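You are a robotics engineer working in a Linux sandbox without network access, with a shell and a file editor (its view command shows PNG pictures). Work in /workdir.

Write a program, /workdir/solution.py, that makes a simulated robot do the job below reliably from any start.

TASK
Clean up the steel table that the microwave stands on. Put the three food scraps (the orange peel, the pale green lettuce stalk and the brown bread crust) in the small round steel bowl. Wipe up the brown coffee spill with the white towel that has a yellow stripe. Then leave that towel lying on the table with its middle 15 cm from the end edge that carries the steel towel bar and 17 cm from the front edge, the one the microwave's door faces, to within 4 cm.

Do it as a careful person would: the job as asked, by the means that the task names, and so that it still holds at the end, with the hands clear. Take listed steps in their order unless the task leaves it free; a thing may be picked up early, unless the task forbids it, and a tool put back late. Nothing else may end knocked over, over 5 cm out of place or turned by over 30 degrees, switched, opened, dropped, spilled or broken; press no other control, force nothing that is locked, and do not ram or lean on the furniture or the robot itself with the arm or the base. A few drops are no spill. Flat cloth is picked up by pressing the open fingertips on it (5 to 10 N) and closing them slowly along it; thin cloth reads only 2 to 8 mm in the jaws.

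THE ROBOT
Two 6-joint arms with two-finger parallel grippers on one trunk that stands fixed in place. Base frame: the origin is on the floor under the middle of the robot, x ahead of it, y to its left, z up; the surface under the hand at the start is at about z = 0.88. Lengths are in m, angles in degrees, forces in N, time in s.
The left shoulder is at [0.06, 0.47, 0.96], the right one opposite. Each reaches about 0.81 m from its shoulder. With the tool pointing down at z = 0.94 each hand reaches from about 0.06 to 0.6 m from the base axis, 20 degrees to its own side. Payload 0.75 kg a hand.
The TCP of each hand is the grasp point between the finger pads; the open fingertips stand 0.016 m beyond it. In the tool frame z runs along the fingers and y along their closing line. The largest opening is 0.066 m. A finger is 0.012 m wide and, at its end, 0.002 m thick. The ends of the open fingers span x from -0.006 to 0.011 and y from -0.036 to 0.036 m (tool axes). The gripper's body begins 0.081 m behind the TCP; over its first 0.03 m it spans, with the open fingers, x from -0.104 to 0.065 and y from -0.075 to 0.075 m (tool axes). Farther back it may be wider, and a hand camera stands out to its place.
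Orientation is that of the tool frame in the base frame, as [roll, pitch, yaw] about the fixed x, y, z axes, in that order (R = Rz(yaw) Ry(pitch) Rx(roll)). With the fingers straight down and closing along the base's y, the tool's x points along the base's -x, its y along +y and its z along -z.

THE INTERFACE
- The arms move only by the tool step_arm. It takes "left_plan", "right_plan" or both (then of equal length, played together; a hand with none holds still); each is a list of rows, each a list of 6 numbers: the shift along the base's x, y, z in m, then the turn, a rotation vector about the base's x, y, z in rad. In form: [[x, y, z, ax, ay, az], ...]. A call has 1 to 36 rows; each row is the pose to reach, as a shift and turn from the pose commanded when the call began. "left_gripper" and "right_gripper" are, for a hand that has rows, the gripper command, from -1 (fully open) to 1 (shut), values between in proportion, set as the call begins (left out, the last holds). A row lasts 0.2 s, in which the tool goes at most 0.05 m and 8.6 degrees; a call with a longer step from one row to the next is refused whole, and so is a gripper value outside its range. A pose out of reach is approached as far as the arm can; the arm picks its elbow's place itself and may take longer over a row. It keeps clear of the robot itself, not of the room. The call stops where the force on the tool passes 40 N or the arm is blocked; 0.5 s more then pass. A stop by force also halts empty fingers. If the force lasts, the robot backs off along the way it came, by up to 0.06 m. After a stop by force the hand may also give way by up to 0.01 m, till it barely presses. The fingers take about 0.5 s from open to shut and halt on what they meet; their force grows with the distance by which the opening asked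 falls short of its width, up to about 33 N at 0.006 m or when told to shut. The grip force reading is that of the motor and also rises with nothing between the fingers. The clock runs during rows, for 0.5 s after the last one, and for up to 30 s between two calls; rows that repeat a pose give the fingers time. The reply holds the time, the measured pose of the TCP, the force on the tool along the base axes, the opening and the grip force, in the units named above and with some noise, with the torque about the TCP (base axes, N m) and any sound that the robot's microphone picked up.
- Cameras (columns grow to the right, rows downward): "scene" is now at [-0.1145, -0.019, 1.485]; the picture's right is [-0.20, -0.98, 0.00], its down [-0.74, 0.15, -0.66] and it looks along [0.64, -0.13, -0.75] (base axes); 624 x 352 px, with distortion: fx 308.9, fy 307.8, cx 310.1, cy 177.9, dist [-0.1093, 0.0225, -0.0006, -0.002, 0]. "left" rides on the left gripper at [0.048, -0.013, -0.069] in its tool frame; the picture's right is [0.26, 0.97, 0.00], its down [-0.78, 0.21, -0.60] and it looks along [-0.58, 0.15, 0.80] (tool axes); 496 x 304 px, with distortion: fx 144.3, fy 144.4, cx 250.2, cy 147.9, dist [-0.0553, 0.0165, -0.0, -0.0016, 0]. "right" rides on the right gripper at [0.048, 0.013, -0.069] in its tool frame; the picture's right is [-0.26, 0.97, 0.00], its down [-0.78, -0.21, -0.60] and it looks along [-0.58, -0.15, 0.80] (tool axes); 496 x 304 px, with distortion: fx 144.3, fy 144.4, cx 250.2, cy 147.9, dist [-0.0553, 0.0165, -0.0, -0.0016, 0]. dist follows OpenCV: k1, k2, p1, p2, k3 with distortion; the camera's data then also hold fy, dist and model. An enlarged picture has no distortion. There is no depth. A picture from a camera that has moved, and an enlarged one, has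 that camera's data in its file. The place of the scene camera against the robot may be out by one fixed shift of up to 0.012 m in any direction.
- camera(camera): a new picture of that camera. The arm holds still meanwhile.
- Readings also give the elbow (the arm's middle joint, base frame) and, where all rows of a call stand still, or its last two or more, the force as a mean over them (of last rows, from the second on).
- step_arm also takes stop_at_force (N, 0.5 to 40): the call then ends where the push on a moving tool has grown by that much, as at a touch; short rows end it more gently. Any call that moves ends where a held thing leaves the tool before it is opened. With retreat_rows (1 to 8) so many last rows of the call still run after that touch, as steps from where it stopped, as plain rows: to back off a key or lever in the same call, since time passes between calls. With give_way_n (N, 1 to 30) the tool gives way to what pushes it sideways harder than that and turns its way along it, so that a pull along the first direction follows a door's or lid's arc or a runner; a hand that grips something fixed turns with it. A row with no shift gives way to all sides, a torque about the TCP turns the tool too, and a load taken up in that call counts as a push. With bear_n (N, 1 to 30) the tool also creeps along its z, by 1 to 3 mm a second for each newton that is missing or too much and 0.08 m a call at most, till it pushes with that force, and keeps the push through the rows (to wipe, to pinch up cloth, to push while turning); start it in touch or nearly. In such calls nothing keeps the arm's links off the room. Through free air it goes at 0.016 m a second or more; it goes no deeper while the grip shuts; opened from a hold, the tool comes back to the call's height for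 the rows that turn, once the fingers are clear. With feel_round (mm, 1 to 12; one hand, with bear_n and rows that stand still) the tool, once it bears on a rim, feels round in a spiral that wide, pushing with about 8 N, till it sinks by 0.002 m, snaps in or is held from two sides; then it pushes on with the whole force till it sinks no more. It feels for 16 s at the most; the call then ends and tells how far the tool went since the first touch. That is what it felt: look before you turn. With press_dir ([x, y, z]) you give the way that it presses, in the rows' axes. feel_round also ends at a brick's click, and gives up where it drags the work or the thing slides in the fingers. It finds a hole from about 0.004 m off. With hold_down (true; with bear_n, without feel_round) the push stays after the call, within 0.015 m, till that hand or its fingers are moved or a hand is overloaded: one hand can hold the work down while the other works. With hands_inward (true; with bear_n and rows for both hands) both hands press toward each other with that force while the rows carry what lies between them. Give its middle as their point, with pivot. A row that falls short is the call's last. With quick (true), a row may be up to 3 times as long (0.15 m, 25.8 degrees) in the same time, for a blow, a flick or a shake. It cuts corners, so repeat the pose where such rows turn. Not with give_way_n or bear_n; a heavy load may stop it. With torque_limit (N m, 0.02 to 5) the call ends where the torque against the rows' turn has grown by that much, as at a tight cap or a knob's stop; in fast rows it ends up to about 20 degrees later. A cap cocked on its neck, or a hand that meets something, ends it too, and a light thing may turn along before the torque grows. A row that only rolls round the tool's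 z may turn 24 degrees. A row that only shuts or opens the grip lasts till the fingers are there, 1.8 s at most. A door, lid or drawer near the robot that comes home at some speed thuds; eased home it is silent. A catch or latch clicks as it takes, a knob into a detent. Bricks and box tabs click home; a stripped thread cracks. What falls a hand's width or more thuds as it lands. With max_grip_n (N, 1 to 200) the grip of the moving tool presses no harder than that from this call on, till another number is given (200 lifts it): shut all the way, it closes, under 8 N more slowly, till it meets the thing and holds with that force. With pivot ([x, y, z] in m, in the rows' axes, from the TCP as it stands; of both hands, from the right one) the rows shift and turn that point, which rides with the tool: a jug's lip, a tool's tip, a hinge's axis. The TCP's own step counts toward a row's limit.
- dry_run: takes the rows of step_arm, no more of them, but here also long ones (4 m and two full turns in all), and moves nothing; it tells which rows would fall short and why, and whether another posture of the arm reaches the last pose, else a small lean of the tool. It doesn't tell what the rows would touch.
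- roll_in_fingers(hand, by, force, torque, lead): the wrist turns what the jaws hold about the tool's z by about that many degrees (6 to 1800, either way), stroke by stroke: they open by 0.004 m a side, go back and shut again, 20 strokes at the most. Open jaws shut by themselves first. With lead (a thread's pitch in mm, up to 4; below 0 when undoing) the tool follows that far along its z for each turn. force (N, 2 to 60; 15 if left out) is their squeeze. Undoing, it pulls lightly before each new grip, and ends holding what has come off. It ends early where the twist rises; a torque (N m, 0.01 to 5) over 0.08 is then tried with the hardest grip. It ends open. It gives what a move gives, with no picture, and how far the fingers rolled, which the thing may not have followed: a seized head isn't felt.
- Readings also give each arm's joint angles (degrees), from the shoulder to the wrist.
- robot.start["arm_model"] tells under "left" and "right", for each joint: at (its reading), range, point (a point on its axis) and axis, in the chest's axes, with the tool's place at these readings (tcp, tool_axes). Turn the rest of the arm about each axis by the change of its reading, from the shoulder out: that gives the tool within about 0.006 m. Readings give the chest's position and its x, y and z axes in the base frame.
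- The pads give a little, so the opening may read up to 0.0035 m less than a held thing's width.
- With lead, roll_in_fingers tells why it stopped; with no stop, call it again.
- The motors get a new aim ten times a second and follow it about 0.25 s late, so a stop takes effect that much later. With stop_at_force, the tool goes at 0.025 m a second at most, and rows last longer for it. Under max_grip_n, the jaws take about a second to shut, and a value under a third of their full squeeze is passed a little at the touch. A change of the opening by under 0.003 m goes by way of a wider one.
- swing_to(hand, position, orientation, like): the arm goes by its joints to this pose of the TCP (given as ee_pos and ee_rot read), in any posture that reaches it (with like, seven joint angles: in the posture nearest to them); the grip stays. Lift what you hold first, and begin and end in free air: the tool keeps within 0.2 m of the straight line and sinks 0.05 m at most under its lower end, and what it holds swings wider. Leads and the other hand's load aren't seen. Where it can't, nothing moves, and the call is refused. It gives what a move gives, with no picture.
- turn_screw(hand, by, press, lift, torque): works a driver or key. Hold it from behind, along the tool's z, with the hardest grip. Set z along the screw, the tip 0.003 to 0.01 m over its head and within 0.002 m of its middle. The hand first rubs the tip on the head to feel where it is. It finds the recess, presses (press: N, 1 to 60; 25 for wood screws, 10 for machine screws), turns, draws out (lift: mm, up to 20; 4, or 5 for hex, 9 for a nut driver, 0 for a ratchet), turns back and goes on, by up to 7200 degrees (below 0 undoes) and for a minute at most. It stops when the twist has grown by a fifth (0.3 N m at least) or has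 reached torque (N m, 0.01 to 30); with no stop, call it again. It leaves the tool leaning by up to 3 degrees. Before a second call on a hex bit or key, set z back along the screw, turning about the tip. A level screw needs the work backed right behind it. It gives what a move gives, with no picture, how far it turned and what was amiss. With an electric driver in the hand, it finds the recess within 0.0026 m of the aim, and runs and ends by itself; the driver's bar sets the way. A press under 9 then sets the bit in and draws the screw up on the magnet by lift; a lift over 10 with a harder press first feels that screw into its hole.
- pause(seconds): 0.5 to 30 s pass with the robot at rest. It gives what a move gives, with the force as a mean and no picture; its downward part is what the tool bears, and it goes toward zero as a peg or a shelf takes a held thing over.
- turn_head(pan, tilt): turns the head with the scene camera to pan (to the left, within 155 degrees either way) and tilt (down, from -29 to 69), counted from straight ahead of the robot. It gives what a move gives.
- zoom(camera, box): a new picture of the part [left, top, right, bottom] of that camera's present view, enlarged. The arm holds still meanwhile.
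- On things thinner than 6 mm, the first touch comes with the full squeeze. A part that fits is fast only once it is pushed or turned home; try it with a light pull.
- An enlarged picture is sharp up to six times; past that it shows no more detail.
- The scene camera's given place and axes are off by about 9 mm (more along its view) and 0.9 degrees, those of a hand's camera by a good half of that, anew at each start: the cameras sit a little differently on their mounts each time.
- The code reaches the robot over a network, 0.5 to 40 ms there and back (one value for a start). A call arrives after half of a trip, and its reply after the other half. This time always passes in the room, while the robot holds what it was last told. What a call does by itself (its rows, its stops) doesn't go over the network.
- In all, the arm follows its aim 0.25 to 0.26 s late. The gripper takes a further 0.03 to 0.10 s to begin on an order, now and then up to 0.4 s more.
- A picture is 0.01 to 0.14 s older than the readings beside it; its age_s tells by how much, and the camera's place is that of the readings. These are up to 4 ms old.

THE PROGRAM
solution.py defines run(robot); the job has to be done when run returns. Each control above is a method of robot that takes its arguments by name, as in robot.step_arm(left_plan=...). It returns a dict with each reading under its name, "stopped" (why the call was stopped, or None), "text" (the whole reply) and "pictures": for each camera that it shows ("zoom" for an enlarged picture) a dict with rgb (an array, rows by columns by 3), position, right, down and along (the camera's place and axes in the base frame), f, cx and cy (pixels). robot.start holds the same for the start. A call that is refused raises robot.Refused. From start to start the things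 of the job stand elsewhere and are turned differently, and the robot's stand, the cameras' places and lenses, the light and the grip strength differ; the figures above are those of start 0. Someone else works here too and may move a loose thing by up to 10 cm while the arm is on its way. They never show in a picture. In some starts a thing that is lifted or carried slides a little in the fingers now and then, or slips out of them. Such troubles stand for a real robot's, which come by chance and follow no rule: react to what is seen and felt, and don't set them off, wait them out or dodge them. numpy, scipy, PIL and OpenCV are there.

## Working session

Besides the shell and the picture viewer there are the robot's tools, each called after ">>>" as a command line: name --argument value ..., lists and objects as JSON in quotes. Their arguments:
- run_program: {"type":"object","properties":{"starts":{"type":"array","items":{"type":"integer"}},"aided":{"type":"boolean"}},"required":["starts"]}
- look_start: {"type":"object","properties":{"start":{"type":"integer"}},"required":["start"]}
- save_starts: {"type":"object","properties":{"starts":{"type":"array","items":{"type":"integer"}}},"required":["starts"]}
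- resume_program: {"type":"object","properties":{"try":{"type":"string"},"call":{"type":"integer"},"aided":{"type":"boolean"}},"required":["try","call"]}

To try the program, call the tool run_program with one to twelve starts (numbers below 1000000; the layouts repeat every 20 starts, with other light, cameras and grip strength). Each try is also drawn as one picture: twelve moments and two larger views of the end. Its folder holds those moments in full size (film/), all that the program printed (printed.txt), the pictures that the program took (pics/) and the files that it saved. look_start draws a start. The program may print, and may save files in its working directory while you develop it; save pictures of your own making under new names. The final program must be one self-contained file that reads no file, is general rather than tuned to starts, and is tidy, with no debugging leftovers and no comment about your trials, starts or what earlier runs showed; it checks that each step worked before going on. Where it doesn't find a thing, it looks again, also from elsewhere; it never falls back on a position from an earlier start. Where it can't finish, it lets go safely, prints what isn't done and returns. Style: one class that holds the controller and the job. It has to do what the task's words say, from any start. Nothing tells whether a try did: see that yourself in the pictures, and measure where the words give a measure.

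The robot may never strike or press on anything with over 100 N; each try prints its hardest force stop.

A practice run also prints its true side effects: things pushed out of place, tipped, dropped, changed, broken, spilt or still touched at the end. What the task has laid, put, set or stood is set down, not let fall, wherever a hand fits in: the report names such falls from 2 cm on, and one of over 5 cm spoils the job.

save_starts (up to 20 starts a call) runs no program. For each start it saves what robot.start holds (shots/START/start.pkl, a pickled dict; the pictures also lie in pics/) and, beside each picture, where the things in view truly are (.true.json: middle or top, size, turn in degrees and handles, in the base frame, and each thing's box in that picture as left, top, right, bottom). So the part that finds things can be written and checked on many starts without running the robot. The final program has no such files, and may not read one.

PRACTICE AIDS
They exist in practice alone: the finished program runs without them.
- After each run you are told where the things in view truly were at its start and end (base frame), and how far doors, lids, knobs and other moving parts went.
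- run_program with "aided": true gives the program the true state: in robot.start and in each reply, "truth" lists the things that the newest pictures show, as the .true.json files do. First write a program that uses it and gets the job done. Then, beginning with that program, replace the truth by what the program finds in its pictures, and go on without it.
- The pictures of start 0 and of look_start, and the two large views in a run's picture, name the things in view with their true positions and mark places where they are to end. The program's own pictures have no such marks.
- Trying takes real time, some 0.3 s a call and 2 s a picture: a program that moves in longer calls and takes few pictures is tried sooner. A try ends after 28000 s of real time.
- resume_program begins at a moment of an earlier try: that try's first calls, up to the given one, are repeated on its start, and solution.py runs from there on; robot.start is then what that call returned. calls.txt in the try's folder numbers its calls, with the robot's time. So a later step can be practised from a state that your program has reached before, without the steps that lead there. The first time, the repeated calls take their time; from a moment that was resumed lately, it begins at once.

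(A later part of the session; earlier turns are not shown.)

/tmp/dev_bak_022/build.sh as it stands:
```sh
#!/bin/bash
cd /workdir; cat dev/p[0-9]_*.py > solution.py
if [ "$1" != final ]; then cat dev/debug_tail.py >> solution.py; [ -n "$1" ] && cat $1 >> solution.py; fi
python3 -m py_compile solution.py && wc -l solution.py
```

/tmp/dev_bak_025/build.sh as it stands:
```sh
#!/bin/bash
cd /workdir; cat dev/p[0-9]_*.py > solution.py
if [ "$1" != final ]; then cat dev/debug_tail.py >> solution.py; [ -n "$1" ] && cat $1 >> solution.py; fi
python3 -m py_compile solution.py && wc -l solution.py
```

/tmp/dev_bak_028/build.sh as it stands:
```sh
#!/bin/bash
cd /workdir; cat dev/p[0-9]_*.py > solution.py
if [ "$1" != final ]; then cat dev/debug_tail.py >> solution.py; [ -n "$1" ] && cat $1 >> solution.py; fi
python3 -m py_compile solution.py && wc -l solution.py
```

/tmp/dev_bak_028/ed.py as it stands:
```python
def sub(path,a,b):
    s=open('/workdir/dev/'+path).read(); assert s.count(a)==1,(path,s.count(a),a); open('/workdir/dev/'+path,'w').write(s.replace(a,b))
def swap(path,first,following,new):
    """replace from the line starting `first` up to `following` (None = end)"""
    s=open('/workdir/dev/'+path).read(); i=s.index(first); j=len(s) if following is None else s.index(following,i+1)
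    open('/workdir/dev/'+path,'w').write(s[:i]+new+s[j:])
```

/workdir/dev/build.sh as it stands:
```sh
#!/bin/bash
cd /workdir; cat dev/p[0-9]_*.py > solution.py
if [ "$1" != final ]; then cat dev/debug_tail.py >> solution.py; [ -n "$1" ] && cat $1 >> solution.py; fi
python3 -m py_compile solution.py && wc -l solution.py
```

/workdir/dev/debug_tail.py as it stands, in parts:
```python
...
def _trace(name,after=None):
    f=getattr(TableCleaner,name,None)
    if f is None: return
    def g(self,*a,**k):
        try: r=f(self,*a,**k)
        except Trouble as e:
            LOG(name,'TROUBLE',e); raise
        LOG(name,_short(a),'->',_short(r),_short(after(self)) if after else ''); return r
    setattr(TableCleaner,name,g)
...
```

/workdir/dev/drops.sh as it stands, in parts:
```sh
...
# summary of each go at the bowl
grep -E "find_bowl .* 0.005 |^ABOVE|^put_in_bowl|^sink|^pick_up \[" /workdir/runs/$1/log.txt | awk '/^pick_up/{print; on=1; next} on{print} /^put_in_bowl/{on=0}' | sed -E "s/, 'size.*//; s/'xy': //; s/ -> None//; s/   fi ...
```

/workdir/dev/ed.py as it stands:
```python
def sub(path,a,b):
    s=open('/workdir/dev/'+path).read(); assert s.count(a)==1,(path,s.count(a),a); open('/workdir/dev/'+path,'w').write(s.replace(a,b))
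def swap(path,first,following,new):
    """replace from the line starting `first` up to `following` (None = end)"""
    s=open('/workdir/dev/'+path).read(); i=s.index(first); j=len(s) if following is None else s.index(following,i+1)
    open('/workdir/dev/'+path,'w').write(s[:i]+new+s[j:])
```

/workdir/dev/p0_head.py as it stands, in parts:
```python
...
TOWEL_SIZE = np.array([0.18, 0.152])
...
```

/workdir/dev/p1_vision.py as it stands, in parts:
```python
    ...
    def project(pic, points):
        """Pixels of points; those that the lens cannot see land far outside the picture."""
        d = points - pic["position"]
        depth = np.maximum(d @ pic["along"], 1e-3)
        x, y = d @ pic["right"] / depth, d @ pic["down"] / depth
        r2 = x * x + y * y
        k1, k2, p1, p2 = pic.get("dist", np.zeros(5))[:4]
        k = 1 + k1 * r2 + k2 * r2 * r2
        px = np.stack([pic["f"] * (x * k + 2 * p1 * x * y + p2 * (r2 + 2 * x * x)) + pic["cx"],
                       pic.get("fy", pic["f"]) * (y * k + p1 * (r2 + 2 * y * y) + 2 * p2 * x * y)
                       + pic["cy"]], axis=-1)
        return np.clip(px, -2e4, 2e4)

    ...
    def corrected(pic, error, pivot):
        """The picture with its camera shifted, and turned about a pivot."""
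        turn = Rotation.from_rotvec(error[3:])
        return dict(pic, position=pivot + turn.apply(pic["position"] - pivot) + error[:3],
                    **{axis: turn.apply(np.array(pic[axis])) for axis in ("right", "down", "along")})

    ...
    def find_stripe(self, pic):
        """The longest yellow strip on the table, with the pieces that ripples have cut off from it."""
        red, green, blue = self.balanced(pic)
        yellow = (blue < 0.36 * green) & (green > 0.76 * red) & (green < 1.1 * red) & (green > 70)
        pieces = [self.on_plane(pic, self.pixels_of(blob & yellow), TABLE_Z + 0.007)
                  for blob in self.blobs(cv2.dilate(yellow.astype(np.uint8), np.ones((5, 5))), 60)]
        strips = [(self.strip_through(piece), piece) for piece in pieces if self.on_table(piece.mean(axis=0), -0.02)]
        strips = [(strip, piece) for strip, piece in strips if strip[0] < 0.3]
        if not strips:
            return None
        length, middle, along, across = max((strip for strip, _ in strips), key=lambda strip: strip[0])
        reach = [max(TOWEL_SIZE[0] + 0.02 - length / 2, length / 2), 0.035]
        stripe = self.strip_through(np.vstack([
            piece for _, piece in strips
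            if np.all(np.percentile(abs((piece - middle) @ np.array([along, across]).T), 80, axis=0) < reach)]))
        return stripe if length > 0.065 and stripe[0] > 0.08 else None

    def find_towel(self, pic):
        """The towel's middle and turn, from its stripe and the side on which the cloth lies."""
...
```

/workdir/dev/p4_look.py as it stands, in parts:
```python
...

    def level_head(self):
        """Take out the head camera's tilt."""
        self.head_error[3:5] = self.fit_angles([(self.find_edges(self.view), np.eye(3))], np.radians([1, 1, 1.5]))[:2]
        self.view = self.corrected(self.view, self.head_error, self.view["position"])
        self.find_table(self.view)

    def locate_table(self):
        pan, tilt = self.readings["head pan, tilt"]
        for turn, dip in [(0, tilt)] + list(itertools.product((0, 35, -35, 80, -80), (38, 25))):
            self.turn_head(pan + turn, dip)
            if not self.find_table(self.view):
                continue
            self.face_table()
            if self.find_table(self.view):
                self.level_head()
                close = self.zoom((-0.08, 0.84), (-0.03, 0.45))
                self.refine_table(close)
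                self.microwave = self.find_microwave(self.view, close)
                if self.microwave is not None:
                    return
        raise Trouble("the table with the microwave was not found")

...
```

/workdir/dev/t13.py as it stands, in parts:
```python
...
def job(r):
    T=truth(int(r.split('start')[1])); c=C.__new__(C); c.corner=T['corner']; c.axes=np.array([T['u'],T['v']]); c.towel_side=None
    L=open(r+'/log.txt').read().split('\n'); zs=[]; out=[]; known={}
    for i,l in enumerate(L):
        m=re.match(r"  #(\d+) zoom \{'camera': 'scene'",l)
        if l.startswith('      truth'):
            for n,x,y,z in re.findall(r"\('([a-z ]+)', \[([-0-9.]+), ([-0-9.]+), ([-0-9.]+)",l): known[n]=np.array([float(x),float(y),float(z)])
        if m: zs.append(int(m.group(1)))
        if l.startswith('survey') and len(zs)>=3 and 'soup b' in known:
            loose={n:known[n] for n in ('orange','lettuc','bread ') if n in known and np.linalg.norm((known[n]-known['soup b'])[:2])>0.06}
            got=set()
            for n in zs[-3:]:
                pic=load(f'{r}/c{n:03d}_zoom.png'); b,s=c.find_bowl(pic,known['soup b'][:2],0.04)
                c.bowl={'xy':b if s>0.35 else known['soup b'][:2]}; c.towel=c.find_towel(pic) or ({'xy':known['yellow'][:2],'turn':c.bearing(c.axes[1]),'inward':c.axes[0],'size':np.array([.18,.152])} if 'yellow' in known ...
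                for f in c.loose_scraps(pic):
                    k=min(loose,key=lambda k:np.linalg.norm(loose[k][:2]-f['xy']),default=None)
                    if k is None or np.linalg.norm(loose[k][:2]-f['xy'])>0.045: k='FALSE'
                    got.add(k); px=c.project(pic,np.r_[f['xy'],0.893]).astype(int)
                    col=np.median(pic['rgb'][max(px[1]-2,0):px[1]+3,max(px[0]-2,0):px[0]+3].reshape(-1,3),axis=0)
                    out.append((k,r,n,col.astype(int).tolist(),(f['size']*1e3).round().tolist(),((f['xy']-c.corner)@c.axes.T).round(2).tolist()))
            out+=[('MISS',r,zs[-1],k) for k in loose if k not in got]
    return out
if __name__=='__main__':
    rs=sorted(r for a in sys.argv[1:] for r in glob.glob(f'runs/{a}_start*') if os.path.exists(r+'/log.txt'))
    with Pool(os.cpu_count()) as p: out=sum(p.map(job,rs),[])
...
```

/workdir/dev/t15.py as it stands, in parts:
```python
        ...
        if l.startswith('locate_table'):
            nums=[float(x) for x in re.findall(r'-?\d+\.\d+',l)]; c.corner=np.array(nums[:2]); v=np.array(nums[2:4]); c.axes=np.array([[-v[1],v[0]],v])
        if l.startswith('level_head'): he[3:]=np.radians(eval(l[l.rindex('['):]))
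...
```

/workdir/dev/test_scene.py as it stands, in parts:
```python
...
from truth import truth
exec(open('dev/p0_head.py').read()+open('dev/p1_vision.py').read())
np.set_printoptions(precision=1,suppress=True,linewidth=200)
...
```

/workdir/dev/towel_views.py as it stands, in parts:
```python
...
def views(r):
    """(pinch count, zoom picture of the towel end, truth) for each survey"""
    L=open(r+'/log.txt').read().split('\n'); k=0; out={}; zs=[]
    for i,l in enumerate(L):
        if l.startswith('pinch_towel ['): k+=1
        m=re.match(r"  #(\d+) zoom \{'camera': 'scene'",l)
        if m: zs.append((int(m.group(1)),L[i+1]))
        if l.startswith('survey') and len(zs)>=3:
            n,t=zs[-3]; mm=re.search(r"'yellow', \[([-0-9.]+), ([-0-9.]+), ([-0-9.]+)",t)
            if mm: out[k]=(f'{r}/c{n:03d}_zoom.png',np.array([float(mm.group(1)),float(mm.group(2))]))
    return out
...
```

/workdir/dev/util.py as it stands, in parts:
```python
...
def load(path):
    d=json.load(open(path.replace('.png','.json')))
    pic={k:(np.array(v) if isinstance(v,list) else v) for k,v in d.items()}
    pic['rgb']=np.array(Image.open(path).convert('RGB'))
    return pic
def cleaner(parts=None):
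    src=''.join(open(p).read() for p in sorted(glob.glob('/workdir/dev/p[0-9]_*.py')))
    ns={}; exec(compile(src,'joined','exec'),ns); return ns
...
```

View /tmp/v.png

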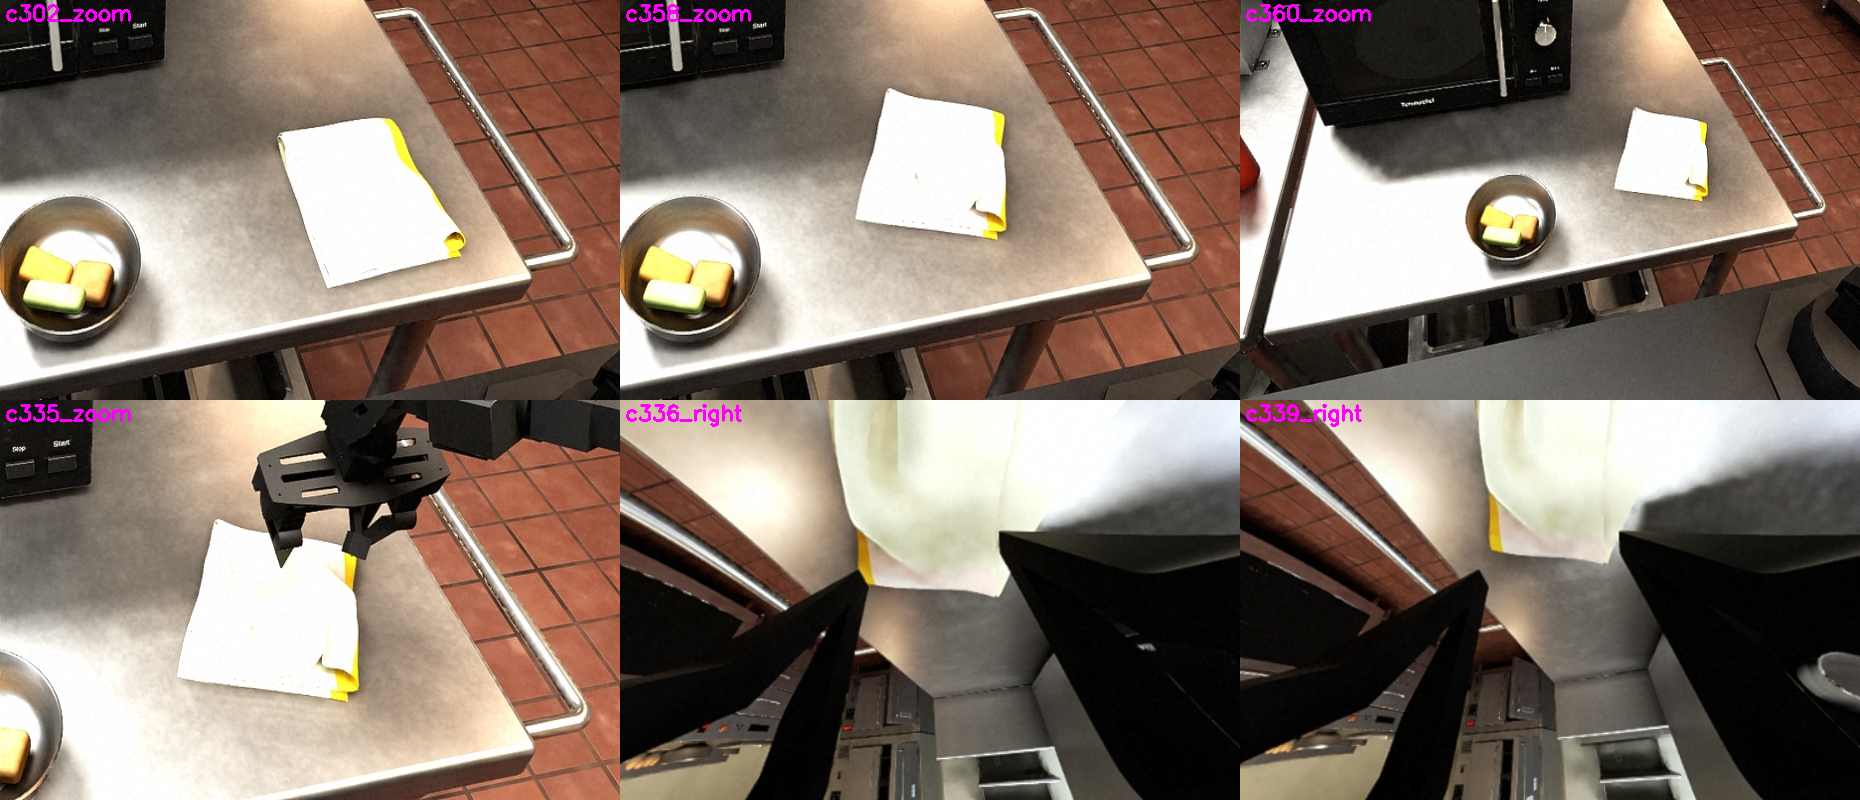

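```bash
cd /workdir && grep -n "STOP" runs/02[789]_start*/log.txt | sed -E 's/\[.*STOP/STOP/' | cut -c1-230 | head -12; grep -E "^ *326" runs/029_start308/calls.txt | cut -c1-400; python3 - <<'E'
import sys; sys.path.insert(0,'dev')
from ed import *
sub('p1_vision.py','''        reach = [max(TOWEL_SIZE[0] + 0.02 - length / 2, length / 2), 0.035]
''','''        aside, least = (0.035, 0.08) if length > 0.065 else (TOWEL_SIZE[0], 0.14)
        reach = [max(TOWEL_SIZE[0] + 0.02 - length / 2, length / 2), aside]
''')
sub('p1_vision.py','''        return stripe if length > 0.065 and stripe[0] > 0.08 else None
''','''        return stripe if least < stripe[0] < max(length, TOWEL_SIZE[0]) + 0.04 else None
''')
sub('p1_vision.py','with the pieces that ripples have cut off from it.','with the pieces that ripples and folds have cut off from it.')
E
cat > dev/t16.py <<'E'
# towel finder on every first survey zoom (and the other two) against truth, new vs old
import sys,re; sys.path.insert(0,'dev')
from util import *
C=cleaner()['TableCleaner']; c=C.__new__(C)
src=''.join(open(p).read() for p in sorted(glob.glob('/tmp/dev_bak_028/p[0-9]_*.py'))); ns={}; exec(src,ns); o=ns['TableCleaner'].__new__(ns['TableCleaner'])
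n_all=0
for r in sorted(sum((glob.glob(f'runs/{a}_start*') for a in sys.argv[1:]),[])):
    if not os.path.exists(r+'/log.txt'): continue
    L=open(r+'/log.txt').read().split('\n'); he=np.zeros(6); ready=False; c.towel_side=o.towel_side=None
    for i,l in enumerate(L):
        if l.startswith('locate_table'):
            nums=[float(x) for x in re.findall(r'-?\d+\.\d+',l)]; o.corner=c.corner=np.array(nums[:2]); v=np.array(nums[2:4]); o.axes=c.axes=np.array([[-v[1],v[0]],v]); ready=True
        if l.startswith('level_head'): he[3:]=np.radians(eval(l[l.rindex('['):]))
        m=re.match(r"  #(\d+) zoom \{'camera': 'scene'",l)
        if m and ready:
            pic=load(f'{r}/c{int(m.group(1)):03d}_zoom.png'); pic=c.corrected(pic,he,pic['position']); n_all+=1
            a,b=c.find_stripe(pic),o.find_stripe(pic)
            if (a is None)!=(b is None) or a is not None and np.linalg.norm(a[1]-b[1])>0.002:
                t=re.search(r"'yellow', \[([-0-9.]+), ([-0-9.]+)",L[i+1]); c.towel_side=c.axes[0]; w=c.find_towel(pic)
                print(r[5:],m.group(1),'new',a and (round(a[0],3),w['xy'].round(3)),'old',b and round(b[0],3),'true',t and t.groups())
print(n_all)
E
python3 dev/t16.py 027 028 029
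```

```text
runs/027_start202/log.txt:318:  #162 t253.4 r n3 dSTOP stopped in row 2 (right hand): the held thing left the tool; the commanded  
runs/027_start209/log.txt:375:  #202 t324.1 r n3 dSTOP stopped in row 2 (right hand): the held thing left the tool; the commanded  
runs/027_start213/log.txt:514:  #242 t468.6 r n3 dSTOP stopped in row 2 (right hand): the held thing left the tool; the commanded  
runs/027_start214/log.txt:350:  #189 t293.1 r n3 dSTOP stopped in row 3 (right hand): the held thing left the tool; the commanded  
runs/027_start214/log.txt:435:  #233 t378.8 r n3 dSTOP stopped in row 2 (right hand): the held thing left the tool; the commanded  
runs/028_start301/log.txt:625:  #316 t487.4 r n3 dSTOP stopped in row 2 (right hand): the held thing left the tool; the commanded  
runs/028_start303/log.txt:284:  #145 t222.6 r n3 dSTOP stopped in row 2 (right hand): the held thing left the tool; the commanded  
runs/028_start303/log.txt:370:  #190 t314.8 r n3 dSTOP stopped in row 2 (right hand): the held thing left the tool; the commanded  
runs/028_start304/log.txt:320:  #170 t263.2 r n3 dSTOP stopped in row 2 (right hand): the held thing left the tool; the commanded  
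runs/028_start304/log.txt:405:  #214 t348.5 r n3 dSTOP stopped in row 2 (right hand): the held thing left the tool; the commanded  
runs/028_start304/log.txt:406:  #215 t349.7 r n3 dSTOP stopped in row 2 (right hand): the held thing left the tool; the commanded  
runs/028_start306/log.txt:306:  #162 t249.9 r n3 dSTOP stopped in row 1 (right hand): the held thing left the tool; the commanded  
326 511.2 s step_arm
028_start311 234 new (np.float64(0.15), array([0.394, 0.344])) old None true ('0.392', '0.352')
029_start308 292 new (np.float64(0.157), array([ 0.323, -0.364])) old None true ('0.349', '-0.369')
029_start308 300 new (np.float64(0.165), array([ 0.329, -0.364])) old None true ('0.349', '-0.369')
029_start308 304 new (np.float64(0.164), array([ 0.329, -0.364])) old None true ('0.349', '-0.369')
029_start308 335 new (np.float64(0.159), array([ 0.381, -0.329])) old None true ('0.4', '-0.335')
029_start308 338 new (np.float64(0.165), array([ 0.384, -0.33 ])) old None true ('0.4', '-0.335')
029_start308 343 new (np.float64(0.165), array([ 0.383, -0.33 ])) old None true ('0.4', '-0.335')
029_start308 346 new (np.float64(0.166), array([ 0.383, -0.33 ])) old None true ('0.4', '-0.335')
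029_start308 351 new (np.float64(0.164), array([ 0.383, -0.33 ])) old None true ('0.4', '-0.335')
029_start308 354 new (np.float64(0.166), array([ 0.384, -0.33 ])) old None true ('0.4', '-0.335')
029_start308 358 new (np.float64(0.165), array([ 0.383, -0.33 ])) old None true ('0.4', '-0.335')
029_start308 360 new (np.float64(0.163), array([ 0.383, -0.33 ])) old None true ('0.4', '-0.335')
1079
```

```bash
cd /workdir && cat runs/0{19,2[0-9]}_start*/printed.txt | grep -v '^real' | sed -E 's/\(.*//' | sort | uniq -c | sort -rn | head -30; grep -l slipped runs/0{1[5-9],2[0-9]}_start*/printed.txt; dev/build.sh
```

```text
     48 Done: wiping up the spill.
     46 Done: laying the towel in its place.
     45 Done: putting the scraps in the bowl.
     35 Looking again, because a scrap is no longer where it was.
     34 Done: leaving the bowl in its place.
     23 Looking again, because the scrap touched something above the bowl.
     17 Looking again, because the towel is no longer where it was.
     12 Looking again, because the fingers closed on nothing.
     11 Looking again, because the fingers touched something above the table.
      8 Looking again, because the scrap found no room in the bowl.
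      6 Looking again, because the scrap slipped out of the fingers.
      2 Not done: putting the scraps in the bowl, because a scrap is still on the table.
      2 Looking again, because what the left hand held slipped out.
      2 Looking again, because the towel is not between the fingers.
      2 Looking again, because the bowl is no longer where it was.
      1 stays True
      1 stays False
      1 Trying again, because the scrap slipped out of the fingers.
      1 Traceback 
      1 Not done: putting the scraps in the bowl, because no hand can get a scrap to the bowl.
      1 Not done: laying the towel in its place, because the towel was not found.
      1 Not done: laying the towel in its place, because the towel is not in its place.
      1 Looking again, because the left hand was stopped 
      1 Looking again, because the bowl is out of reach.
      1 KeyError: 'right_ee_pos'
      1 6 up [
      1 5 spread [
      1 4 down [
      1 3 opened [
      1 2 shut [
runs/020_start111/printed.txt
runs/021_start125/printed.txt
runs/021_start131/printed.txt
runs/021_start135/printed.txt
runs/021_start137/printed.txt
runs/021_start138/printed.txt
1521 solution.py
```

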